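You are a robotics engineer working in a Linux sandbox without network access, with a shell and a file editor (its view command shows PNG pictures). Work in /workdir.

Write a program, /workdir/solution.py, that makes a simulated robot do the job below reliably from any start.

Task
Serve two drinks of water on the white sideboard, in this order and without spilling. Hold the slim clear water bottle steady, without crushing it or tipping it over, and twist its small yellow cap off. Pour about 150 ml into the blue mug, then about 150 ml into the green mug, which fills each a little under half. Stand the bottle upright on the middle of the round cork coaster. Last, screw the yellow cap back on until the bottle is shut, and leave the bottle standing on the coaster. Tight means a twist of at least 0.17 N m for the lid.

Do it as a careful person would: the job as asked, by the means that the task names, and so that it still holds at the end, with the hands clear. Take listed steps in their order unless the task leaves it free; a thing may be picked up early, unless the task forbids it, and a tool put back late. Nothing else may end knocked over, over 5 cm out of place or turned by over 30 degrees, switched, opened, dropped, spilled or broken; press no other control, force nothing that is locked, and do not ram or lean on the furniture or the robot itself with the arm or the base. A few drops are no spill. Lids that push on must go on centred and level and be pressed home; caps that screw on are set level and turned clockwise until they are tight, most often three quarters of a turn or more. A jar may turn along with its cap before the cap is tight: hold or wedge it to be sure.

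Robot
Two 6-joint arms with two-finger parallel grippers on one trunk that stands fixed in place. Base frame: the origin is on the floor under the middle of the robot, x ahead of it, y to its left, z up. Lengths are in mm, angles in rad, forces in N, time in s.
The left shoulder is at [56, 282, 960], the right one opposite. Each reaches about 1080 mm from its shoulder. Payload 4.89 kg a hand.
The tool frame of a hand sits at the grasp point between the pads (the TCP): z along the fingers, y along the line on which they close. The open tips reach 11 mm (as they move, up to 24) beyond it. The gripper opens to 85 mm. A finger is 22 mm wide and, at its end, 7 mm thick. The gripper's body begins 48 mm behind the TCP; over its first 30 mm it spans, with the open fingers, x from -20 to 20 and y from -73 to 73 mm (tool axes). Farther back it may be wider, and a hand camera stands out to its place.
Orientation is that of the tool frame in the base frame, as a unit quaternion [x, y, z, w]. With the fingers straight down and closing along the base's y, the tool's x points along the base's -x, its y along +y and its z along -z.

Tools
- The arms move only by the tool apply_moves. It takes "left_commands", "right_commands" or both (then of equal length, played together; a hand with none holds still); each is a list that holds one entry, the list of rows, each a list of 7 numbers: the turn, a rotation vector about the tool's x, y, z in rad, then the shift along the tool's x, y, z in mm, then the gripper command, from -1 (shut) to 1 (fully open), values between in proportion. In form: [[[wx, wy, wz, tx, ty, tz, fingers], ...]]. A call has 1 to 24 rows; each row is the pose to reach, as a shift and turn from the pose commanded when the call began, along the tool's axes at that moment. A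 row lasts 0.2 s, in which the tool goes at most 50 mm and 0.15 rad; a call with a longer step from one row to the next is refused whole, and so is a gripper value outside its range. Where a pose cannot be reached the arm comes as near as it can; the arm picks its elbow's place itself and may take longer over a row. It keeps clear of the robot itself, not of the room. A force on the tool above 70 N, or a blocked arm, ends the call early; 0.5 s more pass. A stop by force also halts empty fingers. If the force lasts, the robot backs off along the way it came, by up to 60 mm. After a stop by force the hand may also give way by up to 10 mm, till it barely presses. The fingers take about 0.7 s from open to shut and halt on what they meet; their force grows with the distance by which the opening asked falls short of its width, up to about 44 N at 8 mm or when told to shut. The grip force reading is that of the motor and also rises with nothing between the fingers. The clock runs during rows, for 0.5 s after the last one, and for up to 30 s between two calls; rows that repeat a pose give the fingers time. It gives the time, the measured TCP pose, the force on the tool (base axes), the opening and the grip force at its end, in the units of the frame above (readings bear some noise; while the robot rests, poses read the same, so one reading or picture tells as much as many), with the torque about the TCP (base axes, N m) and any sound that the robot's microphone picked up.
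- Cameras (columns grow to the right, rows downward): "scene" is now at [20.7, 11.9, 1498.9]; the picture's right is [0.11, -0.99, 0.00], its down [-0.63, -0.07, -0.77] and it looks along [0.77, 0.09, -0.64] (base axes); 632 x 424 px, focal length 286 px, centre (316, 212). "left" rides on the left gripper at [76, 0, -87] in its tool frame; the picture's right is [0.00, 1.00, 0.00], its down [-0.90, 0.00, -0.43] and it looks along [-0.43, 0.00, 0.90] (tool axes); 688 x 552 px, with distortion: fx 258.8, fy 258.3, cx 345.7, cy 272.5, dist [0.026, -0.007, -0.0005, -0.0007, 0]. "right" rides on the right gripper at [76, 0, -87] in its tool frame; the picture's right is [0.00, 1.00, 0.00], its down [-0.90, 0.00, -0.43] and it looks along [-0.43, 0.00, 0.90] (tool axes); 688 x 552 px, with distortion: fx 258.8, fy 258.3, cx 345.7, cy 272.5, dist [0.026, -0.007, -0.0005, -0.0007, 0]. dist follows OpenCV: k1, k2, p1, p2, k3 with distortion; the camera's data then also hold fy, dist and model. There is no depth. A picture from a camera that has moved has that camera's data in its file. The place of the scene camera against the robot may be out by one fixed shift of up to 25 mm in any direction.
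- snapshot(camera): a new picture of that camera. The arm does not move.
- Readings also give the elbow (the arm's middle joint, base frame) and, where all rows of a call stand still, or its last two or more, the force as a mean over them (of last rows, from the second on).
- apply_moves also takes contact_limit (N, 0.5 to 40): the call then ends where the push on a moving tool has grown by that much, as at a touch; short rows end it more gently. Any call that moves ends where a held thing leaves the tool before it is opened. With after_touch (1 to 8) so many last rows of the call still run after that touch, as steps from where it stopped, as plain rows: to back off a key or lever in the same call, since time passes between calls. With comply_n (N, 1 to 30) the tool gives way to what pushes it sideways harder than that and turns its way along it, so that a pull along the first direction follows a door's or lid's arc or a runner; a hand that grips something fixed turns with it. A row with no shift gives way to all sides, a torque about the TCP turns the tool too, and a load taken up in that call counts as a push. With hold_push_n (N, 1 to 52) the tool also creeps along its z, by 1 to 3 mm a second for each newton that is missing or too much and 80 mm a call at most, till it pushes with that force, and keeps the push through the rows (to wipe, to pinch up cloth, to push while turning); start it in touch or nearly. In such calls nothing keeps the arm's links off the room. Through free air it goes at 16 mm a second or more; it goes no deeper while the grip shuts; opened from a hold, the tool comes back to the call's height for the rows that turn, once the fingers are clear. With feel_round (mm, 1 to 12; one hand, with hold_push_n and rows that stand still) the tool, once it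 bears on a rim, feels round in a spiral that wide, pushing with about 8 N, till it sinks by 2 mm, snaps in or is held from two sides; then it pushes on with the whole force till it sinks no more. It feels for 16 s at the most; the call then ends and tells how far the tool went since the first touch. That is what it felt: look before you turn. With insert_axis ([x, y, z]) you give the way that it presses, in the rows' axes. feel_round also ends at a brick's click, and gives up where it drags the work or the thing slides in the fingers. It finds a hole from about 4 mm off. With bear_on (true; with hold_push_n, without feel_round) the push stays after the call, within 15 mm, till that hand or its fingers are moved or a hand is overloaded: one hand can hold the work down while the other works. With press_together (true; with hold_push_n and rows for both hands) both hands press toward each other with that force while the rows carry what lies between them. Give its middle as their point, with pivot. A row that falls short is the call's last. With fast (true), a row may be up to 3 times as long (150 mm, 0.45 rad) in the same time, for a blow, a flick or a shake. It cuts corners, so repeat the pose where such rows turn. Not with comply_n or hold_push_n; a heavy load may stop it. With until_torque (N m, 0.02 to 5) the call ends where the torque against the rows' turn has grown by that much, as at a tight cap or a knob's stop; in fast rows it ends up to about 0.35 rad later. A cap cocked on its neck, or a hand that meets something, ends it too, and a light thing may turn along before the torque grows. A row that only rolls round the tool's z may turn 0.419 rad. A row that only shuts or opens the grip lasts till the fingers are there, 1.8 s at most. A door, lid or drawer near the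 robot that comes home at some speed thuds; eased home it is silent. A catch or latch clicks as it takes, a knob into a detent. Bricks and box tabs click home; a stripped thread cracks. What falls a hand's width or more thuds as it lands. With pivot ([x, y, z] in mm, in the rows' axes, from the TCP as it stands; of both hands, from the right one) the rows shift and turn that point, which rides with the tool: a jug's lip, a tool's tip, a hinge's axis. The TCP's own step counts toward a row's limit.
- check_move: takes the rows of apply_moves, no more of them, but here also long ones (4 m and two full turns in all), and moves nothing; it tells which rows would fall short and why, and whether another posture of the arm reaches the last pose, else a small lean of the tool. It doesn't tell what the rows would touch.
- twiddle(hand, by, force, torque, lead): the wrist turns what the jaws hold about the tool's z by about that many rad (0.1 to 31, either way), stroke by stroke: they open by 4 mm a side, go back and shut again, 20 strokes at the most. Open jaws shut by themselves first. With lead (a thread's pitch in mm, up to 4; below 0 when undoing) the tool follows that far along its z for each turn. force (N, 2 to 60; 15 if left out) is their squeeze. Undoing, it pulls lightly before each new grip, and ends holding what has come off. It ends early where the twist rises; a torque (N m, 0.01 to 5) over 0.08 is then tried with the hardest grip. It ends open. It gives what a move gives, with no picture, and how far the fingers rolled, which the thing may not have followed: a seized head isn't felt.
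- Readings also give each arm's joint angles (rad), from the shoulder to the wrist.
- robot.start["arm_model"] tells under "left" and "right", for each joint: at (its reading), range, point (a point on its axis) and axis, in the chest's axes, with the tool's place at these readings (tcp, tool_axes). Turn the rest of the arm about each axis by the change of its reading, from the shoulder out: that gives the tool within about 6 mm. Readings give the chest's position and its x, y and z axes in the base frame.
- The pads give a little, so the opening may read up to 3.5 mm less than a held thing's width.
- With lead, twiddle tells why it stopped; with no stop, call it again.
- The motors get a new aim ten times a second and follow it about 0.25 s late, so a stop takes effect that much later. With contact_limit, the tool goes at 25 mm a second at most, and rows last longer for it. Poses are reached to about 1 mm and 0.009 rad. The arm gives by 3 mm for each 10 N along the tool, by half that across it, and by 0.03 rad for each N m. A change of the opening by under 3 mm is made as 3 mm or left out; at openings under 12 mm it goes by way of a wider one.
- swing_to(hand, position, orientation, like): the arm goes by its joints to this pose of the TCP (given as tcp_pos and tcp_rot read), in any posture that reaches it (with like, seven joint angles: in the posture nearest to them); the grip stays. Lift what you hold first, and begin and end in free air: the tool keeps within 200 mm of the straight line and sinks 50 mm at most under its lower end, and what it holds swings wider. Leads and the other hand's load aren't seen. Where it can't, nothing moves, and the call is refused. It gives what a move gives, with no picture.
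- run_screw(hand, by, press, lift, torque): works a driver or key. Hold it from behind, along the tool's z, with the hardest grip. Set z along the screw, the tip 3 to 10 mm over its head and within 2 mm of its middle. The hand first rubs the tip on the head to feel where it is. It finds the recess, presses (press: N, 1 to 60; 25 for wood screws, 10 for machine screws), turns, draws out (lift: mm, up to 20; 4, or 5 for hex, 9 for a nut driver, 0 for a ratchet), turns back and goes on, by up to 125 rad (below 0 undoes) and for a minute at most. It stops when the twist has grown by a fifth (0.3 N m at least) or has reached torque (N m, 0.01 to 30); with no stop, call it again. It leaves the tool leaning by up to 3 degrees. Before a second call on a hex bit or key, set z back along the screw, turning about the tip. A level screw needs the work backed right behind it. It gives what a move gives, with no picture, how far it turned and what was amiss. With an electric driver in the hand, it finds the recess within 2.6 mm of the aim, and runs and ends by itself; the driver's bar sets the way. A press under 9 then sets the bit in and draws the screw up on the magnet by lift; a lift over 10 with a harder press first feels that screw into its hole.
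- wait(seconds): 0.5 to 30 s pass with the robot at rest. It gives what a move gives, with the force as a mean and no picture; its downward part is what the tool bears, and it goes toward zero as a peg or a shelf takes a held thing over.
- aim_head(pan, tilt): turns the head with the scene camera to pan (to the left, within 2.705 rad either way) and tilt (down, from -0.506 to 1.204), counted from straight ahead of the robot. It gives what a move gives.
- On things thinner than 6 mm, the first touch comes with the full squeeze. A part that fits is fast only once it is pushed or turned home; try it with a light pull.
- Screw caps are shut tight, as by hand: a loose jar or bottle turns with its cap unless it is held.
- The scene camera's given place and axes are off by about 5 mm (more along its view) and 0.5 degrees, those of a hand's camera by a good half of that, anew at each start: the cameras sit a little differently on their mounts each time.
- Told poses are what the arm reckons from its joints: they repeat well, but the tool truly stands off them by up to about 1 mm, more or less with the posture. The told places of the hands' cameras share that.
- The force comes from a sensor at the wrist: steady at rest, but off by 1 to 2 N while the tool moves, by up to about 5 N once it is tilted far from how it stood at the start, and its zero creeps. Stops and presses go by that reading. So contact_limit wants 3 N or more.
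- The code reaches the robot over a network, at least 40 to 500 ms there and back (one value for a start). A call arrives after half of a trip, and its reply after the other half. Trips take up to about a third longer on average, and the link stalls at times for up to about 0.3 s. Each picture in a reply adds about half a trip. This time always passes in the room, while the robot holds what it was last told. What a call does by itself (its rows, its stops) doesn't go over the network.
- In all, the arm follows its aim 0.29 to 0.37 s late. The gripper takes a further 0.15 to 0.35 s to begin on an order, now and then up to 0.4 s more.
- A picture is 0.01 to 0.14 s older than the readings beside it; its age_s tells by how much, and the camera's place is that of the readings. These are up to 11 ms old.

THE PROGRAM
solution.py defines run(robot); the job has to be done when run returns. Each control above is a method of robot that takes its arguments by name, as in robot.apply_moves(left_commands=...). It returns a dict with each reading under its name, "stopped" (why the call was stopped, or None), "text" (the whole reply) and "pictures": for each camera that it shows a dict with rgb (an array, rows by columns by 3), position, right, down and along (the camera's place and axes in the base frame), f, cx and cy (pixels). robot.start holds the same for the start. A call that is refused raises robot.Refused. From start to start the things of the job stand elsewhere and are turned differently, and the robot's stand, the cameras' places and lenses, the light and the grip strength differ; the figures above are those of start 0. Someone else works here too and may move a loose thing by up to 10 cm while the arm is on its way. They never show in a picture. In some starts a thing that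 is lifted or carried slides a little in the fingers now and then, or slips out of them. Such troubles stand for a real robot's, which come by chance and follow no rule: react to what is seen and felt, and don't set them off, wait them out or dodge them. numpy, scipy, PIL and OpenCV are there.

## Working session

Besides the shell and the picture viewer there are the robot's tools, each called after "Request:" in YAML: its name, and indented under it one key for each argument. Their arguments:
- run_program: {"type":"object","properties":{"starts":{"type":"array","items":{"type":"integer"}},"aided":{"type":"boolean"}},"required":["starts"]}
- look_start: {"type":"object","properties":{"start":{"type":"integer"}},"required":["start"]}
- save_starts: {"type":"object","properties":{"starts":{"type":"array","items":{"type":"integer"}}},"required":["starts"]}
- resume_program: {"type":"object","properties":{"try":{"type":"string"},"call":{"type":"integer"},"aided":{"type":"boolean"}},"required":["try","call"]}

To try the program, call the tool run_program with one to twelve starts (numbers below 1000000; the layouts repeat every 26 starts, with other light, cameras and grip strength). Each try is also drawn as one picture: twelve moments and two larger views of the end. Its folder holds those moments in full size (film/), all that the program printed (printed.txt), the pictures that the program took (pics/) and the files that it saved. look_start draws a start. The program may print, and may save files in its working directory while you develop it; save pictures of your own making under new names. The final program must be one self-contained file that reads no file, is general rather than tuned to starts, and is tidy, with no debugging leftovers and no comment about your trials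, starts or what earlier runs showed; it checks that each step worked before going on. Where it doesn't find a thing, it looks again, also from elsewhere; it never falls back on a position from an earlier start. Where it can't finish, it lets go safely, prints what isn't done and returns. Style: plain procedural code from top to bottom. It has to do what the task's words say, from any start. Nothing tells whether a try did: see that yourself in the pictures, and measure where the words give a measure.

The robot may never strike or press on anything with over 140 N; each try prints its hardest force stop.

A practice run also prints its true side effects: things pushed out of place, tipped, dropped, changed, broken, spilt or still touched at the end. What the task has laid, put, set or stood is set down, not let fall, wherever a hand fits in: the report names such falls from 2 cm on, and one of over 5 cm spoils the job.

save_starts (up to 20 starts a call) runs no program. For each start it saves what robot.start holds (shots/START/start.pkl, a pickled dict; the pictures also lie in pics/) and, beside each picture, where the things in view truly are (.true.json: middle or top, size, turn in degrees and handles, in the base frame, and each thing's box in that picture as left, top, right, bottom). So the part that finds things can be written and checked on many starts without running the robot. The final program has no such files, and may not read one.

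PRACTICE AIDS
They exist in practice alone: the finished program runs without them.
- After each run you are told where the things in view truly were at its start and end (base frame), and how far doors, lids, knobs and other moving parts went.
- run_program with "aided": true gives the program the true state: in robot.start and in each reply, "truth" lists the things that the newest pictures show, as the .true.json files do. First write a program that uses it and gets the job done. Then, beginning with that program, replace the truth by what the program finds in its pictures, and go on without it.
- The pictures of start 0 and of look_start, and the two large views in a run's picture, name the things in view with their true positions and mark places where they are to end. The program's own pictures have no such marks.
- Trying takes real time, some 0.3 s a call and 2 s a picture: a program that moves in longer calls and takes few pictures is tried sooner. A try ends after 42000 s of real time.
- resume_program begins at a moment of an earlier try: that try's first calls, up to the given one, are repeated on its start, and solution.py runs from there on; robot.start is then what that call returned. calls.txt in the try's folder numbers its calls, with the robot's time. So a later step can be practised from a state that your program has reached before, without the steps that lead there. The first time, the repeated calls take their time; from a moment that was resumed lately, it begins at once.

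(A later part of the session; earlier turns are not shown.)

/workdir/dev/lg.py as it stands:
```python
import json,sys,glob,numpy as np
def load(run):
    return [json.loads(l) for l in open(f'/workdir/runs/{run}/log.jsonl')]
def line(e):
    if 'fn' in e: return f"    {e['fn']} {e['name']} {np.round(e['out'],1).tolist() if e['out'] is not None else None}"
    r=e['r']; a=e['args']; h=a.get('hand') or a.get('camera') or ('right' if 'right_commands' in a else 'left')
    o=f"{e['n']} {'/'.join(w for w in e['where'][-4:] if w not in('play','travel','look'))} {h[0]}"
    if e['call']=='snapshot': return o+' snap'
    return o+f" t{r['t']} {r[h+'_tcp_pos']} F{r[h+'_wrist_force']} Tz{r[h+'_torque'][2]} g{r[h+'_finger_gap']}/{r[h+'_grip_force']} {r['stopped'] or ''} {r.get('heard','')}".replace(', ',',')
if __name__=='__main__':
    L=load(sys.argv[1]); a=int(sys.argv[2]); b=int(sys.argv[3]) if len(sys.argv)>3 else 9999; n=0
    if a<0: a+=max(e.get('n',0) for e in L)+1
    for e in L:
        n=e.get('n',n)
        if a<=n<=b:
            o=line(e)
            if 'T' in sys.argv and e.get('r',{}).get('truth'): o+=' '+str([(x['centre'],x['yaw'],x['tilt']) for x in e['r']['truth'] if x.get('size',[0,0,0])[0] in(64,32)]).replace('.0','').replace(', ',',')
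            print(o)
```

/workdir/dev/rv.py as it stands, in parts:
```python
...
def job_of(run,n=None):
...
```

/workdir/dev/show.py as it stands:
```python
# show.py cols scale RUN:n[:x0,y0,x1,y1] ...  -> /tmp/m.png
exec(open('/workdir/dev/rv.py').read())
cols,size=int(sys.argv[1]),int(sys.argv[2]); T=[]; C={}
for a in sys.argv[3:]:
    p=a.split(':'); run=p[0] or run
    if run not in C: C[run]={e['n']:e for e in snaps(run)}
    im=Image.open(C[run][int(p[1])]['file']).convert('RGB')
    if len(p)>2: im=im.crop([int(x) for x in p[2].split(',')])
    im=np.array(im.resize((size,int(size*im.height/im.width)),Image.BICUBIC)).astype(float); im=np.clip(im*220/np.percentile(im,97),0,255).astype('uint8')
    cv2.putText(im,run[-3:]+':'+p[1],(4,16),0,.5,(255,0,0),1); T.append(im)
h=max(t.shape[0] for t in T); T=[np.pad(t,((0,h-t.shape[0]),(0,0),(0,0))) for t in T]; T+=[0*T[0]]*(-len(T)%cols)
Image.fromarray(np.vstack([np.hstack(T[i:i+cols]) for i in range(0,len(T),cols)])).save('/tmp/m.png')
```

```bash
cd /workdir; cat src/f_*.py src/g_*.py src/h_*.py
```

```text
# ---------------------------------------------------------------- looking round

def look(job, hand):
    view = as_view(job["robot"].snapshot(camera=hand)["pictures"][hand])
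    if job["mounts"][hand] is None and job["opening"][hand] == 85:
        job["mounts"][hand] = fit_mount(view, *tool_pose(job, hand))
    return view if job["mounts"][hand] is None else shifted(view, job["mounts"][hand])


def survey(job):
    """Find the sideboard and all that stands on it, from as many lookouts as it takes."""
    anywhere = grid(np.arange(450, 1200, 8), np.arange(-750, 750, 8), np.arange(740, 920, 10))
    views = []
    for (x, y, z), yaw, lean in LOOKOUTS:
        for hand, side in SIDE.items():
            travel(job, hand, [([x, side * y, z], down_hand(side * yaw, lean))])
        views += [look(job, hand) for hand in SIDE]
        if len(views) < 4:
            continue
        feet = [find(views, name, anywhere, True) for name in (*MUGS, "coaster")]
        if any(foot is None for foot in feet):
            continue
        job["corner"], job["board axes"] = find_sideboard(views, np.median(feet, axis=0)[2] - 1)
        places = {name: find(views, name, whole_board(job))
                  for name in (*MUGS, "coaster", "shut bottle")}
        if all(foot is not None for foot in places.values()):
            job["places"] = places
            job["handles"] = {name: find_handle(views, name, places[name]) for name in MUGS}
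            job["clutter"] = find_clutter(views, job["corner"], job["board axes"]) + tea_corner(job)
            return
    raise RuntimeError("the bottle, a mug or the coaster is not to be seen")


def track(job, views, name):
    """Find a thing again, where it was or else farther off. Tells whether it was seen."""
    old = job["places"][name]
    near, wide = around(old, 6, 1.5), whole_board(job) if name == "cap" else around(old, 120, 2.5)
    if name == "open bottle":
        feet = (find_rim(views, name, *search) for search in ((wide, 0.9), (near, 0.35)))
    else:
        feet = (find(views, name, search) for search in (near, wide))
    for foot in feet:
        if foot is not None:
            if name == "open bottle" or any(fits_better(view, name, foot, old) for view in views):
                job["places"][name] = foot
            return True
    return False


def search_from_above(job, hand, name):
    """Look for a thing with an idle hand, from either side of its last place."""
    place = aloft(job, job["places"][name])
    views = []
    for turn in (-0.5, 0.5):
        axes = down_hand(bearing(place - SHOULDER[hand]) + turn, 0.15)
        position = place - 50 * heading(bearing(axes[:, 2]))
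        if not is_idle(job, OTHER[hand]):
            position[1] = SIDE[hand] * max(SIDE[hand] * position[1], way_out(job, hand))
        make_way(job, hand, [position])
        hop(job, hand, *within_reach(hand, position, axes))
        views.append(look(job, hand))
    rest(job, hand)
    return track(job, views, name)


def look_again(job, wanted=None):
    """Bring all places up to date, and tell whether any has changed.

    If the wanted thing isn't in view, the idle hands look for it from elsewhere.
    """
    names = {*MUGS, "coaster", wanted} - {None}
    before = dict(job["places"])
    views = [look(job, hand) for hand in SIDE]
    job["seen"] = {name for name in names if track(job, views, name)}
    for hand in ("right", "left"):
        if wanted in names - job["seen"] and is_idle(job, hand):
            job["seen"] |= {wanted} if search_from_above(job, hand, wanted) else set()
    return any(flat_distance(job["places"][name], before[name]) > 12 for name in names)


def find_in_hand(job, view):
    """The bottle's foot in the frame of the hand, as if it hung straight from its neck, or None."""
    position, axes = tool_pose(job, job["holder"])
    squash = np.ones(3)
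    if job["bottle"] == "open bottle":
        squash[1] = (reading(job, job["holder"], "finger_gap") + 1.2) / BOTTLE_WIDTH
    feet = around(-UP * GRIP_HEIGHT, 20, 2, np.arange(-40, 20, 1.5))
    for swing in (0.0, -0.33, 0.33):
        hand_axes = level_hand(0.0) @ rotation([0.0, swing, 0.0])
        righted = hand_axes @ axes.T
        upright = dict(view, position=righted @ (view["position"] - position) / squash,
                       axes=squash[:, None] * righted @ view["axes"])
        foot = find([upright], job["bottle"], feet, True)
        if foot is not None:
            return (foot + UP * CAP_SEAT) @ hand_axes - [CAP_SEAT, 0, 0]
    return None


def measure_hold(job):
    """See how the bottle sits in the fingers. Gives the view."""
    view = look(job, job["holder"])
    hold = find_in_hand(job, view)
    need(hold is not None, "the bottle has slipped in the fingers")
    job["hold"] = hold
    return view


def water_in_bottle(job):
    """The amount of water in the upright held bottle, from its level, or None."""
    view = measure_hold(job)
    position, axes = tool_pose(job, job["holder"])
    heights = np.arange(0.125, 185, 0.25)
    radii = np.interp(heights, *BOTTLE_INSIDE)
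    amounts = np.cumsum(np.pi * radii ** 2) / 4000
    enough = amounts > 2 * DRINK
    middles = position + along_bottle(job, heights) @ axes.T
    best, contrast = find_water_line(view, middles[enough], radii[enough] - 1, np.pi)
    return amounts[enough][best] if contrast > 0.45 else None


def water_in_mug(job, name, least):
    """The amount of water in the mug under the bottle, from its level on the far wall, or None."""
    job["now"] = job["robot"].wait(seconds=2)
    view = look(job, job["holder"])
    foot = find_rim([view], name, around(job["places"][name], 14, 0.5), 0.2)
    if foot is None:
        return None
    amounts = np.arange(max(least, 30.0), 280.0)
    heights = MUG_FLOOR + 1000 * amounts / (np.pi * MUG_INSIDE ** 2)
    best, contrast = find_water_line(view, foot + np.outer(heights, UP), MUG_INSIDE, 0.7)
    return amounts[best] if contrast > 0.8 else None


# ---------------------------------------------------------------- the bottle

def reach_round_bottle(job, hand):
    """Bring a hand's open fingers round the standing bottle, from the side."""
    name = job["bottle"]
    look_again(job, name)
    make_way(job, hand, [job["places"][name]])
    rest(job, hand, level=True)
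    for _ in range(4):
        need(name in job["seen"], "the bottle is not to be seen")
        foot = job["places"][name]
        yaw, room = plan_side_grip(job, hand, foot)
        need(room > 1, "there is no room for the hand beside the bottle")
        standoff, axes = foot + UP * GRIP_HEIGHT - STANDOFF * heading(yaw), level_hand(yaw)
        hop(job, hand, standoff + UP * 140, axes)
        if not look_again(job, name) and name in job["seen"]:
            need(not play(job, hand, [(standoff, axes)], contact_limit=8), "the hand met something")
            need(centre_on_bottle(job, hand), "the bottle isn't where the hand comes for it")
            return
    raise RuntimeError("the things don't stay where they are")


def centre_on_bottle(job, hand):
    """Put the grasp point on the axis of the bottle just ahead. Tells whether it was seen there."""
    name = job["bottle"]
    axes = level_hand(bearing(tool_pose(job, hand)[1][:, 2]))
    for _ in range(2):
        feet = around(job["places"][name], 14, 1.5, np.arange(-6, 7))
        foot = find([look(job, hand)], name, feet, True)
        if foot is None:
            return False
        job["places"][name] = foot
        position, goal = tool_pose(job, hand)[0], foot + UP * GRIP_HEIGHT
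        in_line = goal + axes[:, 2] * ((position - goal) @ axes[:, 2])
        travel(job, hand, [(in_line, axes), (goal, axes)], 0.3)
    return True


def grip_bottle(job, hand):
    """Close the fingers step by step, till they hold the soft bottle without crushing it."""
    for opening in (66, 57, 54):
        set_fingers(job, hand, opening)
        job["now"] = job["robot"].wait(seconds=0.7)
        if opening < 60 and reading(job, hand, "grip_force") > 8:
            break
    need(reading(job, hand, "finger_gap") > opening + 0.8, "the fingers missed the bottle")
    job["holder"] = hand
    measure_hold(job)


def take_bottle(job, hand):
    reach_round_bottle(job, hand)
    grip_bottle(job, hand)


def carry(job, goal, axes):
    """Carry the upright bottle to a pose. If it stood, first see that it comes up with the hand."""
    hand, route = job["holder"], plan_route(job, goal, axes)
    make_way(job, hand, [position for position, _ in route])
    if not job["lifted"]:
        job["lifted"] = True
        travel(job, hand, route[:3], 0.4)
        measure_hold(job)
        if slide(job) > 10:
            set_bottle_down(job, job["places"][job["bottle"]])
            raise RuntimeError("the bottle slid down as it was lifted")
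        route = route[3:]
    travel(job, hand, route, 0.6)


def carry_over(job, foot):
    """Carry the bottle to a place and hold it just above."""
    axes = level_hand(plan_side_grip(job, job["holder"], foot)[0])
    carry(job, foot + UP * 20 - axes @ job["hold"], axes)


def stand_nearby(job, room_for):
    """Stand the bottle on a near spot that leaves enough room, and keep hold of it."""
    hand = job["holder"]
    spot = free_spot(job, tool_pose(job, hand)[0],
                     lambda foot: min(plan_side_grip(job, hand, foot)[1], room_for(foot)))
    need(spot is not None, "there is no free spot for the bottle")
    carry_over(job, spot)
    set_bottle_down(job, spot)


def set_bottle_down(job, foot):
    """Lower the bottle on to a place just below it, right it if it leans, and keep hold of it."""
    hand = job["holder"]
    axes = level_hand(bearing(tool_pose(job, hand)[1][:, 2]))
    measure_hold(job)
    to_foot = axes @ along_bottle(job, 0)
    settle(job, hand, foot + UP * 6 - to_foot, axes)
    lower_to_touch(job, hand, 18, 5)
    position = tool_pose(job, hand)[0]
    job["places"][job["bottle"]], job["lifted"] = position + to_foot, False
    if abs(lean := to_foot @ axes[:, 2]) > 15:
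        travel(job, hand, [(position + lean * axes[:, 2], axes)], 0.1)


def grip_afresh(job):
    """Let the standing bottle settle upright, and hold it again."""
    hand, job["holder"] = job["holder"], None
    set_fingers(job, hand, 70)
    set_fingers(job, hand, 85)
    need(centre_on_bottle(job, hand), "the bottle doesn't stand where it was put")
    grip_bottle(job, hand)


def release_bottle(job, hand):
    """Open the fingers and draw the hand back and up."""
    job["holder"] = None
    set_fingers(job, hand, 85)
    position, axes = tool_pose(job, hand)
    ahead = (job["places"][job["bottle"]] - position) @ axes[:, 2]
    if is_upright(axes):
        back = np.clip(STANDOFF - ahead, 0, STANDOFF)
        travel(job, hand, [(position - back * axes[:, 2], axes)], 0.4)
    rest(job, hand)


def hold_firmly(job):
    """See to it that a hand holds the bottle as it should, and grip it anew if it has slid."""
    if job["holder"] is None:
        take_bottle(job, nearer_hand(job))
    measure_hold(job)
    if slide(job) > 4:
        stand_nearby(job, lambda foot: np.inf)
        grip_afresh(job)


def hand_over(job):
    """Pass the bottle to the other hand by standing it where both can reach it."""
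    hand = job["holder"]
    stand_nearby(job, lambda foot: plan_side_grip(job, OTHER[hand], foot)[1])
    release_bottle(job, hand)
    take_bottle(job, OTHER[hand])


def stand_on_coaster(job):
    for _ in range(6):
        hold_firmly(job)
        look_again(job, "coaster")
        if plan_side_grip(job, job["holder"], job["places"]["coaster"])[1] < 5:
            hand_over(job)
        carry_over(job, job["places"]["coaster"] + UP * COASTER_HEIGHT)
        if look_again(job, "coaster"):
            continue
        need("coaster" in job["seen"], "the coaster is not to be seen")
        set_bottle_down(job, job["places"]["coaster"] + UP * COASTER_HEIGHT)
        grip_afresh(job)
        if off_coaster(job) < 5:
            return
    raise RuntimeError("the bottle doesn't come to stand on the middle of the coaster")


def nearer_hand(job):
    foot = job["places"][job["bottle"]]
    return max(SIDE, key=lambda hand: min(plan_side_grip(job, hand, foot)[1], 5))


def off_coaster(job):
    return flat_distance(job["places"][job["bottle"]], job["places"]["coaster"])


# ---------------------------------------------------------------- pouring

def tilt_bottle(job, name, plan, start, end):
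    positions, axes, _ = pour_poses(job, name, *plan, np.linspace(start, end, 20))
    travel(job, job["holder"], zip(positions, axes), 0.6)


def right_bottle(job):
    """Bring a tilted bottle upright, raising it clear of what is under it."""
    hand = job["holder"]
    position, axes = tool_pose(job, hand)
    upright = level_hand(bearing(axes[:, 2]))
    turns = axes @ rotation(np.outer(np.linspace(0, 1, 12), turn_between(axes, upright)))
    lifts = lift_needed(job, position + np.zeros((12, 3)), turns, laden_balls(job), 10)
    if not is_upright(axes):
        travel(job, hand, zip(position + np.outer(np.maximum.accumulate(lifts.clip(0)), UP), turns))


def aim_at_mug(job, name):
    """Bring the half tilted bottle's lip over a mug. Gives the plan of the pour."""
    look_again(job, name)
    for _ in range(5):
        hold_firmly(job)
        plan = plan_pour(job, name)
        if plan is None:
            hand_over(job)
            continue
        positions, axes, _ = pour_poses(job, name, *plan, np.linspace(0, AIM_TILT, 20))
        carry(job, positions[0], axes[0])
        if look_again(job):
            continue
        travel(job, job["holder"], zip(positions, axes), 0.6)
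        aim = job["places"][name]
        foot = find_rim([measure_hold(job)], name, around(aim, 45, 0.75), 0.2)
        if foot is not None:
            job["places"][name] = foot
            if flat_distance(foot, aim) < 14 and slide(job) < 9:
                return plan
        travel(job, job["holder"], zip(positions[::-1], axes[::-1]), 0.6)
        look_again(job, name)
    raise RuntimeError(f"the bottle can't be brought over the {name}")


def tip_out(job, name, plan, amount):
    """Pour an amount in one even stream, by tilting on as fast as the bottle empties.

    The emptier and so the flatter the bottle is, the more the stream lags behind the tilt.
    """
    rows = int(np.clip(amount / POUR_RATE / 0.2, 4, 20))
    left = job["water"] - amount
    brink = tilt_for(job["water"] + 25, 0)
    lag = np.interp(left, *STREAM_LAG)
    running = tilt_for(np.linspace(job["water"], left - lag, rows), amount / (0.2 * rows))
    tilts = np.r_[running[0], running[0], running, running[-1] - 0.13, running[-1] - 0.26]
    tilts = np.minimum(tilts, brink + 0.11 * np.arange(1, len(tilts) + 1))
    tilt_bottle(job, name, plan, AIM_TILT, brink)
    stopped = play(job, job["holder"], zip(*pour_poses(job, name, *plan, tilts)[:2]))
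    need(not stopped, f"the pour was stopped: {stopped}")
    job["water"] = left
    job["served"][name] += amount
    tilt_bottle(job, name, plan, tilts[-1], AIM_TILT)


def gauge_mug(job, name, plan, least):
    """See how much the mug holds, if need be with the camera tilted farther over it."""
    amount = water_in_mug(job, name, least)
    if amount is None:
        tilt_bottle(job, name, plan, AIM_TILT, AIM_TILT + 0.2)
        amount = water_in_mug(job, name, least)
        tilt_bottle(job, name, plan, AIM_TILT + 0.2, AIM_TILT)
    if amount is None:
        print(f"The level in the {name} is not to be seen; going by the bottle's tilt.")
    else:
        job["served"][name] = amount


def pour(job, name):
    """Pour a drink, and top it up if the mug shows that it is short."""
    plan = aim_at_mug(job, name)
    while (before := job["served"][name]) < DRINK - DRINK_SLACK:
        need(job["water"] > DRINK_SLACK, "the bottle is empty")
        tip_out(job, name, plan, DRINK - before)
        gauge_mug(job, name, plan, before + 10)
    print(f"The {name} holds about {job['served'][name]:.0f} ml.")
    tilt_bottle(job, name, plan, AIM_TILT, 0)
```

```bash
cd /workdir; cat src/i_*.py src/j_*.py
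```

```text
# ---------------------------------------------------------------- the cap

def views_from_above(job, place, lean, half_turn, turn=0.0):
    """Two close views of a place, from either side, with the right hand's camera."""
    yaws = cap_yaw(place) + turn + np.linspace(-half_turn, half_turn, 13)
    poses = list(zip(*perch(place, yaws, lean)))
    make_way(job, "right", [place])
    job["opening"]["right"] = 50
    hop(job, "right", *poses[0])
    views = [look(job, "right")]
    travel(job, "right", poses)
    return views + [look(job, "right")]


def sight_neck(job, lean, half_turn):
    """Find the axis of the standing bottle exactly, by its ring or its cap. Gives its foot."""
    foot = job["places"][job["bottle"]]
    views = views_from_above(job, foot + UP * CAP_SEAT, lean, half_turn)
    if job["bottle"] == "shut bottle":
        foot = find(views, "shut bottle", around(foot, 12, 1, np.arange(-4, 5)), True)
    elif (foot := find_rim(views, "open bottle", around(foot, 14, 0.5), 0.5)) is not None:
        foot = find_rim(views, "open bottle", around(foot, 4, 0.5, np.arange(-4, 5)), 0.5)
    need(foot is not None, "the top of the bottle is not to be seen")
    return foot


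def now_call_bottle(job, name):
    job["places"][name] = job["places"].pop(job["bottle"])
    job["bottle"] = name


def holds_cap(job):
    return job["opening"]["right"] < 30 and 27 < reading(job, "right", "finger_gap") < 35


def grip_cap(job, pose, opening=26):
    settle(job, "right", *pose)
    set_fingers(job, "right", 36)
    set_fingers(job, "right", opening)
    need(holds_cap(job), "the fingers missed the cap")


def take_cap_on_bottle(job, yaw, lean, half_turn):
    """Grip the cap where it sits on the standing bottle. Gives the place of its lower edge."""
    seat = sight_neck(job, lean, half_turn) + UP * CAP_SEAT
    travel(job, "right", [cap_grip(seat + UP * 30, yaw, lean)])
    grip_cap(job, cap_grip(seat, yaw, lean))
    return seat


def let_go_of_cap(job):
    """Open the right hand's fingers and draw it up."""
    set_fingers(job, "right", 50)
    position, axes = tool_pose(job, "right")
    travel(job, "right", [(position + UP * 25, axes)], 0.3)


def lift_cap_off(job):
    position, axes = tool_pose(job, "right")
    poses = [(position + UP * rise, axes) for rise in range(5, 26, 5)]
    if play(job, "right", poses, contact_limit=8):
        gone = job["holder"] and find_in_hand(job, look(job, "left")) is None
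        need(gone and not holds_cap(job), "the cap is still on the bottle")
    now_call_bottle(job, "open bottle")
    job["places"]["cap"] = below(job, "right")


def clear_way_to_cap(job, lean):
    """Let go of the bottle if the arm that holds it is in the right hand's way."""
    bottle, cap = job["places"]["open bottle"], job["places"]["cap"]
    if job["holder"] and room_between_arms(job, cap, bottle, lean) < 0:
        rest(job, "right")
        release_bottle(job, "left")
    make_way(job, "right", [cap])


def put_cap_down(job, spot=None):
    """Set the held cap down on the sideboard, turning the hand no more than need be."""
    need(holds_cap(job), "the cap has slipped from the fingers")
    job["places"]["cap"] = spot = plan_cap_spot(job) if spot is None else spot
    clear_way_to_cap(job, 0.0)
    lean, turn, _ = plan_cap_grip(job, 0.0, hand_turn("right", *tool_pose(job, "right")))
    hop(job, "right", *cap_grip(spot + UP * 16, cap_yaw(spot) + turn, lean), CAP_TRAVEL)
    lower_to_touch(job, "right", 26, 3)
    let_go_of_cap(job)


def hold_for_opening(job):
    """Hold the bottle in the left hand, where its water shows and the right gets at its cap."""
    take_bottle(job, "left")
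    foot = job["places"]["shut bottle"]
    rise = UP * (foot - job["corner"])
    job["corner"] = job["corner"] + rise
    for name in (*MUGS, "coaster"):
        job["places"][name] = job["places"][name] + rise
    job["water"] = water_in_bottle(job)
    away = 0 if job["water"] else 80
    if away or room_over_cap(job, foot + UP * CAP_SEAT) < 20:
        stand_nearby(job, lambda spot: min(room_over_cap(job, spot + UP * CAP_SEAT),
                                           flat_distance(spot, foot) - away))
        grip_afresh(job)
        job["water"] = job["water"] or water_in_bottle(job)
    need(job["water"], "the water in the bottle is not to be seen")


def open_bottle(job):
    """Twist the cap off the held bottle and put it down."""
    if job["bottle"] == "open bottle":
        look_again(job, "cap")
        if "cap" in job["seen"] and plan_cap_grip(dict(job, holder=None), 0.0, 0.0)[2] >= 0:
            spot = plan_cap_spot(job)
            pick_cap_up(job, 0.0, 0.0)
            put_cap_down(job, spot)
            free_cap_hand(job)
        return
    if job["holder"] is None:
        hold_for_opening(job)
    spot = plan_cap_spot(job)
    take_cap_on_bottle(job, cap_yaw(job["places"]["shut bottle"]), 0.0, 1.5)
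    job["now"] = job["robot"].twiddle(hand="right", by=-12, force=25, lead=-3)
    need("come off" in (job["now"]["stopped"] or ""), "the cap didn't come off")
    lift_cap_off(job)
    put_cap_down(job, spot)
    free_cap_hand(job)


def cap_in_fingers(job, foot):
    """Where the held cap, expected at this foot, is seen in the frame of the right hand."""
    position, axes = tool_pose(job, "right")
    seen = find([look(job, "right")], "cap", around(foot, 6, 1), least=0.3)
    need(holds_cap(job) and seen is not None, "the cap doesn't sit straight in the fingers")
    return (seen - position) @ axes


def sight_cap(job, lean, turn):
    """Look closely at the lying cap. Gives the lean and yaw for a grip, and if it is upturned."""
    clear_way_to_cap(job, lean)
    lean, turn, room = plan_cap_grip(job, lean, turn)
    need(room > -HAND_SLACK, "there is no room for the hand at the cap")
    views = views_from_above(job, job["places"]["cap"], lean, 0.5, turn)
    foot = find(views, "cap", around(job["places"]["cap"], 12, 1, np.arange(-4, 9)), True)
    need(foot is not None, "the cap isn't where the hand comes for it")
    job["places"]["cap"] = foot
    return lean, cap_yaw(foot) + turn, is_upturned(views, foot)


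def pick_cap_up(job, lean, turn):
    """Grip the cap where it lies. Gives the lean of the grip, and if the cap is upturned."""
    lean, yaw, upturned = sight_cap(job, lean, turn)
    foot = job["places"]["cap"] - UP * 3 * upturned
    travel(job, "right", [cap_grip(foot + UP * 40, yaw, lean)])
    touched = play(job, "right", [cap_grip(foot + UP * 4, yaw, lean)], contact_limit=8)
    need(not touched, "the hand met something")
    grip_cap(job, cap_grip(foot, yaw, lean))
    return lean, upturned


def turn_cap_over(job):
    """Take the held cap to a roomy spot, stand it on its edge and lay it on its other face."""
    cleared = without_cap(job)
    spot = free_spot(cleared, below(job, "right"),
                     lambda foot: plan_cap_turning(cleared, foot)[1] + HAND_SLACK)
    need(spot is not None, "there is no room to turn the cap over")
    put_cap_down(job, spot)
    if job["holder"]:
        rest(job, "right")
        release_bottle(job, "left")
    if not sight_cap(job, 0.0, 0.0)[2]:
        return
    foot = np.r_[job["places"]["cap"][:2], spot[2]]
    yaw, middle = plan_cap_turning(cleared, foot)[0], foot + UP * 7
    sweep = np.linspace(1, -1, 13)
    hop(job, "right", *corner_grip(foot + UP * 45, yaw, np.pi / 4, 1))
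    for corner in (1, -1):
        grip_cap(job, corner_grip(middle, yaw, np.pi / 4, corner))
        travel(job, "right",
               [corner_grip(foot + UP * 24, yaw, part * np.pi / 4, corner) for part in sweep], 0.6)
        lower_to_touch(job, "right", 24, 3)
        position, axes = tool_pose(job, "right")
        middle = position + axes @ [7 * corner, 0, 21.4]
        set_fingers(job, "right", 40)
        if corner == 1:
            travel(job, "right",
                   [corner_grip(middle, yaw, -part * np.pi / 4, part) for part in sweep], 0.6)
    let_go_of_cap(job)


def fetch_cap(job, lean, turn):
    """Grip the cap, open side down and with the given lean. Gives its place in the hand."""
    grip = pick_cap_up(job, lean, turn)
    if grip[1]:
        turn_cap_over(job)
        grip = pick_cap_up(job, lean, turn)
    need(grip == (lean, False), "the cap lay awkwardly")
    return cap_in_fingers(job, job["places"]["cap"])


def ease_off(job):
    """Take the push off the right hand, whose arm has given way under it."""
    for _ in range(5):
        position, axes = tool_pose(job, "right")
        push = max(reading(job, "right", "wrist_force")[2], 0)
        play(job, "right", [(position + UP * ARM_GIVE * push, axes)])
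        if push < 7:
            break


def lower_cap_on(job, edge, yaw, lean):
    """Lower the cap from just over the lip till it sinks on to the neck. Gives its lower edge.

    Where it lands on the lip, it is lifted and tried at the likeliest place that is left.
    """
    spots = around(edge, 3, 0.25)
    odds = np.exp(-flat_distance(spots, edge) ** 2 / 3)
    for _ in range(16):
        settle(job, "right", *cap_grip(spots[odds.argmax()], yaw, lean))
        lower_to_touch(job, "right", 20, 5)
        need(holds_cap(job), "the cap has slipped from the fingers")
        reached = edge + tool_pose(job, "right")[0] - cap_grip(edge, yaw, lean)[0]
        if reached[2] < edge[2] - 7.5:
            return reached
        odds *= 1 - 0.95 * np.exp(-flat_distance(spots, reached) ** 2)
    raise RuntimeError("the cap doesn't go over the neck")


def set_cap_on(job, foot, yaw, lean):
    """Fetch the cap and set it over the neck. Gives the place of its lower edge."""
    hold = fetch_cap(job, lean, yaw - cap_yaw(foot))
    board = tool_pose(job, "right")[0] - cap_grip(np.zeros(3), yaw, lean)[0]
    edge = np.r_[foot[:2], board[2] + COASTER_HEIGHT + LIP_HEIGHT + 4]
    above, axes = cap_grip(edge, yaw, lean)
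    hop(job, "right", *perch(foot + UP * CAP_SEAT, yaw, lean), CAP_TRAVEL)
    slid = cap_in_fingers(job, edge + tool_pose(job, "right")[0] - above) - hold
    need(np.linalg.norm(slid) < 1.8, "the cap has slid in the fingers")
    travel(job, "right", [(above + UP * 12, axes), (above, axes)], 0.6)
    seat = lower_cap_on(job, edge, yaw, lean)
    now_call_bottle(job, "shut bottle")
    del job["places"]["cap"]
    job["turned"] = 0.0
    return seat + UP


def turned_poses(job, pivot, angle, step=0.13):
    """Poses that take the right hand by an angle round an upright axis."""
    position, axes = tool_pose(job, "right")
    turns = rotation(np.outer(np.linspace(0, angle, int(abs(angle) / step) + 2)[1:], UP))
    return [(pivot + turn @ (position - pivot), turn @ axes) for turn in turns]


def twist(job, pivot, angle, step, push):
    """Turn the held cap clockwise while pressing it down. Tells how far, and if it came up hard."""
    axes = tool_pose(job, "right")[1]
    wound_up = np.clip(-reading(job, "right", "torque")[2], 0, TIGHT - 0.03)
    stopped = play(job, "right", turned_poses(job, pivot, -angle, step), hold_push_n=push,
                   insert_axis=(-UP @ axes).tolist(), until_torque=TIGHT - wound_up)
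    need(not stopped or "torque" in stopped, stopped)
    angle = np.linalg.norm(turn_between(axes, tool_pose(job, "right")[1]))
    job["turned"] += angle
    return angle, bool(stopped)


def screw_cap_down(job, seat, yaw, lean, stroke):
    """Turn the held cap stroke by stroke. Tells whether it came up hard, in a slow twist as well.

    A bottle that the other hand can't reach is kept from turning by pressing it on the coaster.
    """
    push, opening = (4, 26) if job["holder"] else (28, 22)
    top = seat + UP * min(0.5 * job["turned"], 2)
    set_fingers(job, "right", opening)
    for _ in range(int(4 * np.pi / stroke)):
        angle, hard = twist(job, seat, stroke, 0.13, push)
        if hard and job["turned"] < 2.5:
            travel(job, "right", turned_poses(job, seat, angle + 0.2))
            lift_cap_off(job)
            raise RuntimeError("the cap sat askew on the neck")
        if hard and twist(job, seat, 0.2, 0.01, push)[1]:
            return True
        ease_off(job)
        set_fingers(job, "right", 42)
        travel(job, "right", turned_poses(job, seat, angle))
        grip_cap(job, cap_grip(top - UP * min(0.5 * job["turned"], 2), yaw, lean), opening)
    return False


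def close_bottle(job):
    """Set the cap on and screw it down, with the left hand on the bottle if it can reach it."""
    if job["holder"] == "right":
        release_bottle(job, "right")
    seat = job["places"][job["bottle"]] + UP * CAP_SEAT
    lean, half_stroke = plan_twist(job, seat)
    yaw = cap_yaw(seat) + half_stroke
    if job["bottle"] == "open bottle":
        clear_way_to_cap(job, lean)
        look_again(job, "cap")
        need("cap" in job["seen"], "the cap is not to be seen")
        clear_way_to_cap(job, lean)
        seat = set_cap_on(job, sight_neck(job, lean, half_stroke), yaw, lean)
    else:
        seat = take_cap_on_bottle(job, yaw, lean, half_stroke)
    tight = screw_cap_down(job, seat, yaw, lean, 2 * half_stroke)
    if job["holder"] is None and nearer_hand(job) == "left":
        free_cap_hand(job)
        take_bottle(job, "left")
        seat = take_cap_on_bottle(job, yaw, lean, half_stroke)
        tight = screw_cap_down(job, seat, yaw, lean, 2 * half_stroke)
    need(tight, "the cap doesn't go tight")


# ---------------------------------------------------------------- the job

def free_cap_hand(job):
    if is_level(tool_pose(job, "right")[1]):
        return
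    if holds_cap(job) and job["bottle"] == "open bottle":
        put_cap_down(job)
    elif job["opening"]["right"] < 50:
        let_go_of_cap(job)
    job["opening"]["right"] = 85
    rest(job, "right")


def free_bottle_hand(job):
    if job["lifted"] and is_holding(job, job["holder"]):
        right_bottle(job)
        stand_nearby(job, lambda foot: np.inf)
    elif job["lifted"]:
        job["places"][job["bottle"]], job["lifted"] = below(job, job["holder"]), False
    for hand in SIDE:
        if is_level(tool_pose(job, hand)[1]):
            release_bottle(job, hand)


def leave_bottle(job):
    """Take the hands clear, and see that the shut bottle stands on the middle of the coaster."""
    for _ in range(2):
        free_cap_hand(job)
        free_bottle_hand(job)
        look_again(job, "shut bottle")
        need("shut bottle" in job["seen"], "the shut bottle is not to be seen")
        if off_coaster(job) < 12:
            return
        stand_on_coaster(job)
    raise RuntimeError("the bottle isn't on the middle of the coaster")


def attempt(job, step, *arguments):
    """Run a step, and tell whether it worked."""
    try:
        step(job, *arguments)
    except (RuntimeError, job["robot"].Refused) as trouble:
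        print(f"Trouble: {trouble}")
        return False
    return True


def new_job(robot):
    return {"robot": robot, "now": robot.start, "opening": dict.fromkeys(SIDE, 85),
            "mounts": dict.fromkeys(SIDE), "places": {}, "bottle": "shut bottle", "holder": None,
            "lifted": False, "water": None, "served": dict.fromkeys(MUGS, 0.0)}


def work_through(job, steps):
    """Do the steps in turn. After a trouble, free the hands and do the step again."""
    failures = 0
    while steps and failures < TRIES:
        if attempt(job, *steps[0][1:]):
            steps, failures = steps[1:], 0
            continue
        failures += 1
        keep_hold = job["opening"]["right"] < 30 and failures < TRIES
        if job["places"]:
            attempt(job, free_cap_hand)
        if job["places"] and not keep_hold:
            attempt(job, free_bottle_hand)
    if steps:
        print("Not done:", ", ".join(step[0] for step in steps))


STEPS = [
    ("find the things", survey),
    ("open the bottle", open_bottle),
    ("fill the blue mug", pour, "blue mug"),
    ("fill the green mug", pour, "green mug"),
    ("stand the bottle on the coaster", stand_on_coaster),
    ("screw the cap on", close_bottle),
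    ("leave the bottle on the coaster", leave_bottle),
]


def run(robot):
    work_through(new_job(robot), STEPS)
```

```bash
cd /workdir; cat /tmp/c.py; echo ------; cat /tmp/a.py; echo -----; cat dev/gb.py; echo ----; cat dev/rv.py; ls -la /tmp/gb.pkl
```

```text
exec(open('/workdir/dev/rv.py').read())
D=[]
for run in sorted(os.listdir('/workdir/runs')):
    if run<'025' or not os.path.exists(f'/workdir/runs/{run}/log.jsonl'): continue
    for e in snaps(run):
        if 'water_in_bottle' in e['where']:
            job=job_of(run,e['n']+1); v=view_of(e); p,A=pose_of(e); h=np.arange(0.125,185,.25); r=np.interp(h,*BOTTLE_INSIDE); am=np.cumsum(np.pi*r**2)/4000; k=am>300
            mid=(p+along_bottle(job,h)@A.T)[k]
            an=bearing(mid[0]-v['position'])+np.linspace(-np.pi,np.pi,90); P=project(v,mid[:,None]+np.multiply.outer(r[k]-1,heading(an))); N=normals_of(P)
            L=np.log(v['rgb']+.02)
            D.append((run[-3:],am[k],{s:np.stack([sample(L[...,c],P+s*N) for c in range(3)],-1) for s in (-3,-2,2,3,6)}))
pickle.dump(D,open('/tmp/gb.pkl','wb'))
------
import pickle,numpy as np
np.set_printoptions(precision=2,suppress=True,linewidth=200)
D=pickle.load(open('/tmp/gb.pkl','rb'))
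for s in (2,3,6,-2):
    C=np.array([np.median(np.diff(S[s][abs(am-411).argmin()]),axis=0) for _,am,S in D]); print(s,C.mean(0),C.std(0),C.min(0),C.max(0))
def like(x,c,s): return np.exp(-((np.diff(x)-c)**2).sum(-1)/(2*s*s))
M={'old':lambda S:np.tanh(((S[2]-S[-2])@[-1,0,1])/.05),'g/r':lambda S:np.tanh(((S[2]-S[-2])@[-1,1,0])/.04),
 'cy':lambda S:np.tanh(((S[2]-S[-2])@[-1,2,-1])/.03),'cy2':lambda S:np.tanh(((S[2]-S[-2])@[-1,1.6,-.6])/.03)}
for c in ((.17,.08),(.2,.1),(.25,.1)):
  for s in (.05,.1):
    M[f'dist{c}{s}']=lambda S,c=c,s=s:np.tanh((np.linalg.norm(np.diff(S[-2])-c,axis=-1)-np.linalg.norm(np.diff(S[2])-c,axis=-1))/s*2)
    M[f'like{c}{s}']=lambda S,c=c,s=s:like(S[2],c,s+.03)-like(S[-2],c,s+.03)
for k,f in M.items():
    R=[]
    for run,am,S in D:
        c=f(S).mean(1); t=abs(am-411)<14; R.append((c[t].max(),c[~t].max(),am[t][c[t].argmax()]))
    R=np.array(R); print(k,'true min %.2f med %.2f false max %.2f, min margin %.2f'%(R[:,0].min(),np.median(R[:,0]),R[:,1].max(),(R[:,0]-R[:,1]).min()),R[:,2].min().round(),R[:,2].max().round())
-----
# gb.py FROMRUN: bottle gauge profile for each run
exec(open('/workdir/dev/rv.py').read())
for run in sorted(os.listdir('/workdir/runs')):
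    if run<sys.argv[1] or not os.path.exists(f'/workdir/runs/{run}/log.jsonl'): continue
    for e in snaps(run):
        if 'water_in_bottle' in e['where']:
            job=job_of(run,e['n']+1); v=view_of(e); p,A=pose_of(e); h=np.arange(0.125,185,.25); r=np.interp(h,*BOTTLE_INSIDE); am=np.cumsum(np.pi*r**2)/4000; k=am>300
            mid=p+along_bottle(job,h)@A.T; b,c=find_water_line(v,mid[k],r[k]-1,np.pi); k2=k&(abs(h-h[k][b])>5); b2,c2=find_water_line(v,mid[k2],r[k2]-1,np.pi)
            print(run[-3:],e['n'],'%.0f %.2f, %.0f %.2f'%(am[k][b],c,am[k2][b2],c2),end=' | ')
----
import glob,pickle,time,json,sys,os
sys.path.insert(0,'/workdir/dev')
from lg import load,line
import cam
from PIL import Image
exec(''.join(open(f).read() for f in sorted(glob.glob('/workdir/src/*.py'))))
np.set_printoptions(precision=1,suppress=True,linewidth=200)
def snaps(run):
    S=[e for e in load(run) if e.get('call')=='snapshot']
    fs=[f for f in sorted(glob.glob(f'/workdir/runs/{run}/pics/*.png')) if not os.path.basename(f).startswith('000')]
    last=None; L=load(run)
    for e in L:
        if 'call' in e and e['call']!='snapshot': last=e['r']
        elif 'call' in e: e['now']=last
    S=[e for e in L if e.get('call')=='snapshot']
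    fs=fs[-len(S):]
    M=L[[i for i,e in enumerate(L) if 'job' in e][-1]]['job']['mounts']
    for e,f in zip(S,fs): e['file']=f; e['hand']=e['args']['camera']; e['mount']=M[e['hand']]
    return S
def view_of(e,raw=False):
    v=as_view(cam.load(e['file']))
    return v if raw or e['mount'] is None else shifted(v,np.array(e['mount']))
def pose_of(e): return tool_pose(e,e['hand'])
def upright_of(e):
    v=view_of(e); p,A=pose_of(e); R=level_hand(0.)@A.T
    return dict(v,position=R@(v['position']-p),axes=R@v['axes'])
def job_of(run,n=None):
    L=[e for e in load(run) if 'job' in e and (n is None or e['n']<=n)]
    job=dict(L[-1]['job']); job['now']=[e for e in L if e['call']!='snapshot'][-1]['r']
    for k in ("corner", "board axes", "hold"):
        if k in job: job[k] = np.array(job[k])
    for k in ("places", "handles", "mounts"):
        job[k] = {a: None if b is None else np.array(b) for a, b in job[k].items()}
    return job
-rw-r--r-- 1 agent agent 79489192 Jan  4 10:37 /tmp/gb.pkl
```

```bash
cd /workdir; dev/l 032_start243 84 112
```

```text
84 stand_nearby/set_bottle_down/lower_to_touch l t185.1 [885.2,77.8,939.7] F[-3.1,-0.3,0.6] Tz0.19 g59.1/9.0 STOP 13  force 
85 hold_firmly/grip_afresh/set_fingers l t187.2 [885.2,77.8,939.7] F[-3.4,0.0,0.2] Tz0.16 g70.0/0.1  
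86 hold_firmly/grip_afresh/set_fingers l t189.1 [885.2,77.8,939.7] F[-3.5,-0.4,0.0] Tz0.22 g85.1/0.1  
87 hold_firmly/grip_afresh/centre_on_bottle l snap
    find ['open bottle'] [885.0, 77.6, 821.5]
88 grip_afresh/centre_on_bottle l t190.9 [884.9,77.8,933.4] F[-3.3,-0.3,-0.1] Tz0.19 g85.1/0.0  
89 hold_firmly/grip_afresh/centre_on_bottle l snap
    find ['open bottle'] [885.1, 77.4, 821.7]
90 grip_afresh/centre_on_bottle l t192.7 [884.9,76.9,933.3] F[-3.4,-0.8,0.1] Tz0.26 g85.1/0.1  
91 grip_afresh/grip_bottle/set_fingers l t194.7 [885.0,77.0,933.3] F[-3.3,-0.1,-0.1] Tz0.15 g66.0/0.0  
92 aim_at_mug/hold_firmly/grip_afresh/grip_bottle l t196.1 [885.0,76.9,933.3] F[-3.1,-0.5,-0.2] Tz0.2 g66.0/0.0  
93 grip_afresh/grip_bottle/set_fingers l t197.9 [884.9,77.1,933.4] F[-3.4,0.1,0.2] Tz0.22 g59.7/9.4  
94 aim_at_mug/hold_firmly/grip_afresh/grip_bottle l t199.3 [884.9,77.1,933.4] F[-3.3,0.3,0.0] Tz0.18 g59.7/9.0  
95 grip_afresh/grip_bottle/measure_hold l snap
    find ['open bottle'] [1.6, -0.8, -111.4]
    plan_pour ['green mug'] [-0.5, 1.0]
96 rest/hop r t201.8 [579.6,-342.6,1241.3] F[0.1,-0.7,0.4] Tz0.08 g85.1/0.0  
97 aim_at_mug/carry l t203.5 [884.7,76.8,961.2] F[-3.6,-0.3,-3.1] Tz0.19 g59.1/9.3  
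98 aim_at_mug/carry/measure_hold l snap
    find ['open bottle'] [0.2, -0.2, -111.6]
99 aim_at_mug/carry l t206.8 [833.9,-13.9,958.4] F[-4.2,-1.5,26.7] Tz0.28 g63.4/28.1  
    free_spot [] [831.6, 8.8, 821.7]
100 carry_over/carry l t209.8 [831.9,9.4,948.1] F[0.4,-2.1,18.2] Tz0.41 g60.1/16.6  
101 stand_nearby/set_bottle_down/measure_hold l snap
    find ['open bottle'] None
    find ['open bottle'] None
    find ['open bottle'] None
102 pour/aim_at_mug/look_again l snap
103 pour/aim_at_mug/look_again r snap
    find ['blue mug'] [949.5, -17.0, 821.7]
    find ['coaster'] [655.5, -409.6, 821.7]
    find ['green mug'] [790.6, -92.2, 821.7]
104 aim_at_mug/hold_firmly/measure_hold l snap
    find ['open bottle'] None
    find ['open bottle'] None
    find ['open bottle'] None
    free_spot [] [831.6, 8.8, 821.7]
105 carry_over/carry l t213.4 [831.5,9.2,948.1] F[-0.8,-2.1,7.1] Tz0.41 g60.1/15.7  
106 stand_nearby/set_bottle_down/measure_hold l snap
    find ['open bottle'] [15.8, -20.1, -130.0]
107 set_bottle_down/settle l t216.5 [814.0,-32.6,952.3] F[-1.4,-1.2,-3.3] Tz0.23 g58.7/9.3  
108 set_bottle_down/settle l t217.9 [815.0,-32.9,957.5] F[-2.3,-1.6,-3.8] Tz0.36 g58.7/9.9  
109 stand_nearby/set_bottle_down/lower_to_touch l t221.8 [815.7,-32.8,950.0] F[-0.6,-1.7,-3.1] Tz0.32 g58.7/10.1 STOP 16  force 
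110 stand_nearby/set_bottle_down l t224.5 [801.8,-8.8,950.7] F[0.4,-2.4,-0.5] Tz0.41 g58.7/9.7  
111 free_bottle_hand/release_bottle/set_fingers l t226.5 [801.6,-8.8,949.9] F[-2.0,-2.3,-3.3] Tz0.4 g85.1/0.0  
112 free_bottle_hand/release_bottle l t228.6 [766.0,51.1,949.8] F[-1.8,-2.1,-3.6] Tz0.34 g85.1/0.1  
```

```bash
cd /workdir; cat > /tmp/d.py <<'E'
exec(open('/workdir/dev/rv.py').read())
run='032_start243'
L=load(run)
for e in L:
    if e.get('n') in (97,99,100) and 'call' in e:
        print(e['n'], e['call'], e['r'].get('stopped'), e['r'].get('text','')[:600])
        rows=e['args'].get('left_commands')
        if rows: print(np.array(rows[0]).round(2))
job=job_of(run,96)
print(job['places'],job['handles'],job['hold'],job['corner'], job['clutter'])
E
python3 /tmp/d.py | head -90; dev/l 032_start243 60 84; cat runs/032_start243/printed.txt | head -30; ls runs/032_start243
```

```text
97 apply_moves None t: 203.5
left_tcp_pos: [884.7, 76.8, 961.2]
left_tcp_rot: [0.695, -0.137, 0.692, 0.137]
left_wrist_force: [-3.6, -0.3, -3.1]
left_torque: [-0.01, -0.07, 0.19]
left_finger_gap: 59.1
left_grip_force: 9.3
left_joint angles: [0.188, 0.784, 0.0, 1.321, 0.529, -1.37, 0.0]
left_elbow: [352.9, 357.0, 1261.0]
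right_tcp_pos: [579.8, -342.5, 1241.3]
right_tcp_rot: [-0.186, 0.957, 0.043, 0.22]
right_wrist_force: [0.2, -0.5, 0.6]
right_torque: [0.04, 0.09, 0.07]
right_finger_gap: 85.1
right_grip_force: 0.1
right_joint angles: [-0.232, -0.192, 0.0, 1.648, 1.833, 1.316, -0.567]
right_elbow: [-16.9, -395.1, 1
4
99 apply_moves None t: 206.8
left_tcp_pos: [833.9, -13.9, 958.4]
left_tcp_rot: [0.673, -0.182, 0.695, 0.178]
left_wrist_force: [-4.2, -1.5, 26.7]
left_torque: [0.08, -0.27, 0.28]
left_finger_gap: 63.4
left_grip_force: 28.1
left_joint angles: [0.298, 0.78, 0.0, 1.36, 0.597, -1.354, -0.009]
left_elbow: [344.0, 325.0, 1262.0]
right_tcp_pos: [578.7, -342.5, 1241.8]
right_tcp_rot: [-0.186, 0.956, 0.043, 0.221]
right_wrist_force: [0.1, -0.7, 0.5]
right_torque: [0.07, 0.09, 0.08]
right_finger_gap: 85.1
right_grip_force: 0.1
right_joint angles: [-0.232, -0.192, 0.0, 1.648, 1.833, 1.316, -0.567]
right_elbow: [-16.9, -395.
7
100 apply_moves None t: 209.8
left_tcp_pos: [831.9, 9.4, 948.1]
left_tcp_rot: [0.614, -0.351, 0.614, 0.351]
left_wrist_force: [0.4, -2.1, 18.2]
left_torque: [-0.35, -0.61, 0.41]
left_finger_gap: 60.1
left_grip_force: 16.6
left_joint angles: [0.103, 0.864, 0.0, 1.21, 0.503, -0.634, 0.002]
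left_elbow: [381.0, 380.0, 1235.9]
right_tcp_pos: [579.2, -342.7, 1242.1]
right_tcp_rot: [-0.186, 0.957, 0.043, 0.22]
right_wrist_force: [0.1, -0.8, 0.5]
right_torque: [0.09, 0.08, 0.08]
right_finger_gap: 85.1
right_grip_force: 0.0
right_joint angles: [-0.232, -0.19, 0.0, 1.646, 1.833, 1.316, -0.567]
right_elbow: [-16.9, -395.1, 1
9
{'blue mug': array([944.7, -19.2, 821.7]), 'green mug': array([789.5, -93.2, 821.7]), 'coaster': array([ 656.5, -410. ,  821.7]), 'open bottle': array([885.1,  77.4, 821.7]), 'cap': array([ 818.7, -231.3,  821.7])} {'blue mug': array([1. , 0.1, 0. ]), 'green mug': array([1. , 0.2, 0. ])} [-111.4    0.8    1.6] [664.  254.9 821.7] [[349.0, -366.0, 12, 42, 22, 275], [357.0, -478.0, 28, 28, 18, 118], [345, -1030, 105, 465, 0, 150], [280, -1125, 170, 375, 0, 70], [265, -1185, 185, 315, 0, 290]]
60 rest/hop r t144.8 [619.4,-282.2,1233.0] F[0.0,-0.7,-0.2] Tz0.04 g85.1/0.1  
61 rest/hop r t146.5 [579.8,-290.6,1242.1] F[-0.3,-0.8,0.3] Tz0.02 g85.1/0.0  
62 pour/aim_at_mug/look_again l snap
63 pour/aim_at_mug/look_again r snap
    find ['blue mug'] [944.2, -19.2, 821.7]
    find ['coaster'] [655.9, -409.9, 821.7]
    find ['green mug'] [790.4, -92.3, 821.7]
64 aim_at_mug/hold_firmly/measure_hold l snap
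    find ['open bottle'] [1.9, -0.3, -111.3]
    plan_pour ['blue mug'] [-0.5, 1.0]
65 aim_at_mug/carry l t149.6 [700.5,38.8,961.0] F[-3.6,-0.7,-5.2] Tz0.29 g59.1/9.2  
66 aim_at_mug/carry/measure_hold l snap
    find ['open bottle'] [1.2, -0.3, -111.7]
67 aim_at_mug/carry l t153.8 [984.1,62.1,943.3] F[-3.0,-0.8,-4.2] Tz0.29 g59.1/8.3  
68 pour/aim_at_mug/look_again l snap
69 pour/aim_at_mug/look_again r snap
    find ['blue mug'] [948.6, -16.3, 821.7]
    find ['coaster'] [656.2, -410.1, 821.7]
    find ['green mug'] [790.4, -92.3, 821.7]
70 pour/aim_at_mug l t157.9 [984.4,65.0,956.4] F[-3.0,-1.3,-4.3] Tz0.32 g59.7/10.2  
71 pour/aim_at_mug/measure_hold l snap
    find ['open bottle'] [1.0, 0.2, -117.7]
72 tip_out/tilt_bottle l t161.2 [990.8,76.2,922.9] F[-3.3,-0.7,-5.1] Tz0.25 g59.7/9.8  
73 work_through/pour/tip_out l t166.8 [991.8,76.7,924.4] F[-3.3,-0.9,-3.2] Tz0.31 g59.7/9.6  
74 tip_out/tilt_bottle l t169.5 [982.2,60.1,967.1] F[-3.1,-0.8,-3.6] Tz0.24 g59.7/9.1  
75 work_through/pour/gauge_mug/water_in_mug l t172.2 [982.2,60.3,967.1] F[-3.3,-0.7,-3.9] Tz0.26 g59.7/9.7  
76 pour/gauge_mug/water_in_mug l snap
    water_in_mug ['blue mug'] 148.0
77 pour/tilt_bottle l t175.7 [984.7,62.4,949.7] F[-3.3,-1.2,-2.9] Tz0.34 g59.1/9.5  
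78 pour/aim_at_mug/look_again l snap
79 pour/aim_at_mug/look_again r snap
    find ['blue mug'] [948.6, -16.4, 821.7]
    find ['coaster'] [656.3, -410.0, 821.7]
    find ['green mug'] [790.2, -92.4, 821.7]
80 aim_at_mug/hold_firmly/measure_hold l snap
    find ['open bottle'] [0.3, -0.3, -118.3]
    free_spot [] [885.0, 78.1, 821.7]
81 carry_over/carry l t180.1 [884.7,78.6,959.5] F[-3.2,-0.6,-2.4] Tz0.24 g59.1/8.8  
82 stand_nearby/set_bottle_down/measure_hold l snap
    find ['open bottle'] [0.2, -0.1, -117.9]
83 set_bottle_down/settle l t181.9 [884.8,77.8,945.2] F[-3.4,-0.1,-2.4] Tz0.18 g59.1/8.8  
84 stand_nearby/set_bottle_down/lower_to_touch l t185.1 [885.2,77.8,939.7] F[-3.1,-0.3,0.6] Tz0.19 g59.1/9.0 STOP 13  force 
The blue mug holds about 148 ml.
at 99 ['aim_at_mug', 'carry', 'travel'] Trouble: the left hand fell short
at 101 ['stand_nearby', 'set_bottle_down', 'measure_hold'] Trouble: the bottle has slipped in the fingers
at 104 ['aim_at_mug', 'hold_firmly', 'measure_hold'] Trouble: the bottle has slipped in the fingers
at 119 ['hold_firmly', 'take_bottle', 'reach_round_bottle'] Trouble: there is no room for the hand beside the bottle
at 129 ['hold_firmly', 'take_bottle', 'reach_round_bottle'] Trouble: there is no room for the hand beside the bottle
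at 139 ['hold_firmly', 'take_bottle', 'reach_round_bottle'] Trouble: there is no room for the hand beside the bottle
at 149 ['hold_firmly', 'take_bottle', 'reach_round_bottle'] Trouble: there is no room for the hand beside the bottle
at 159 ['hold_firmly', 'take_bottle', 'reach_round_bottle'] Trouble: there is no room for the hand beside the bottle
at 169 ['hold_firmly', 'take_bottle', 'reach_round_bottle'] Trouble: there is no room for the hand beside the bottle
at 179 ['hold_firmly', 'take_bottle', 'reach_round_bottle'] Trouble: there is no room for the hand beside the bottle
at 189 ['hold_firmly', 'take_bottle', 'reach_round_bottle'] Trouble: there is no room for the hand beside the bottle
Not done: fill the green mug, stand the bottle on the coaster, screw the cap on, leave the bottle on the coaster
calls.txt
film
film.png
log.jsonl
pics
printed.txt
solution.py
```

```bash
cd /workdir; python3 dev/show.py 3 560 032_start243:95 :98 :101 :103 :106 :79 | head
```

```text
(no output)
```

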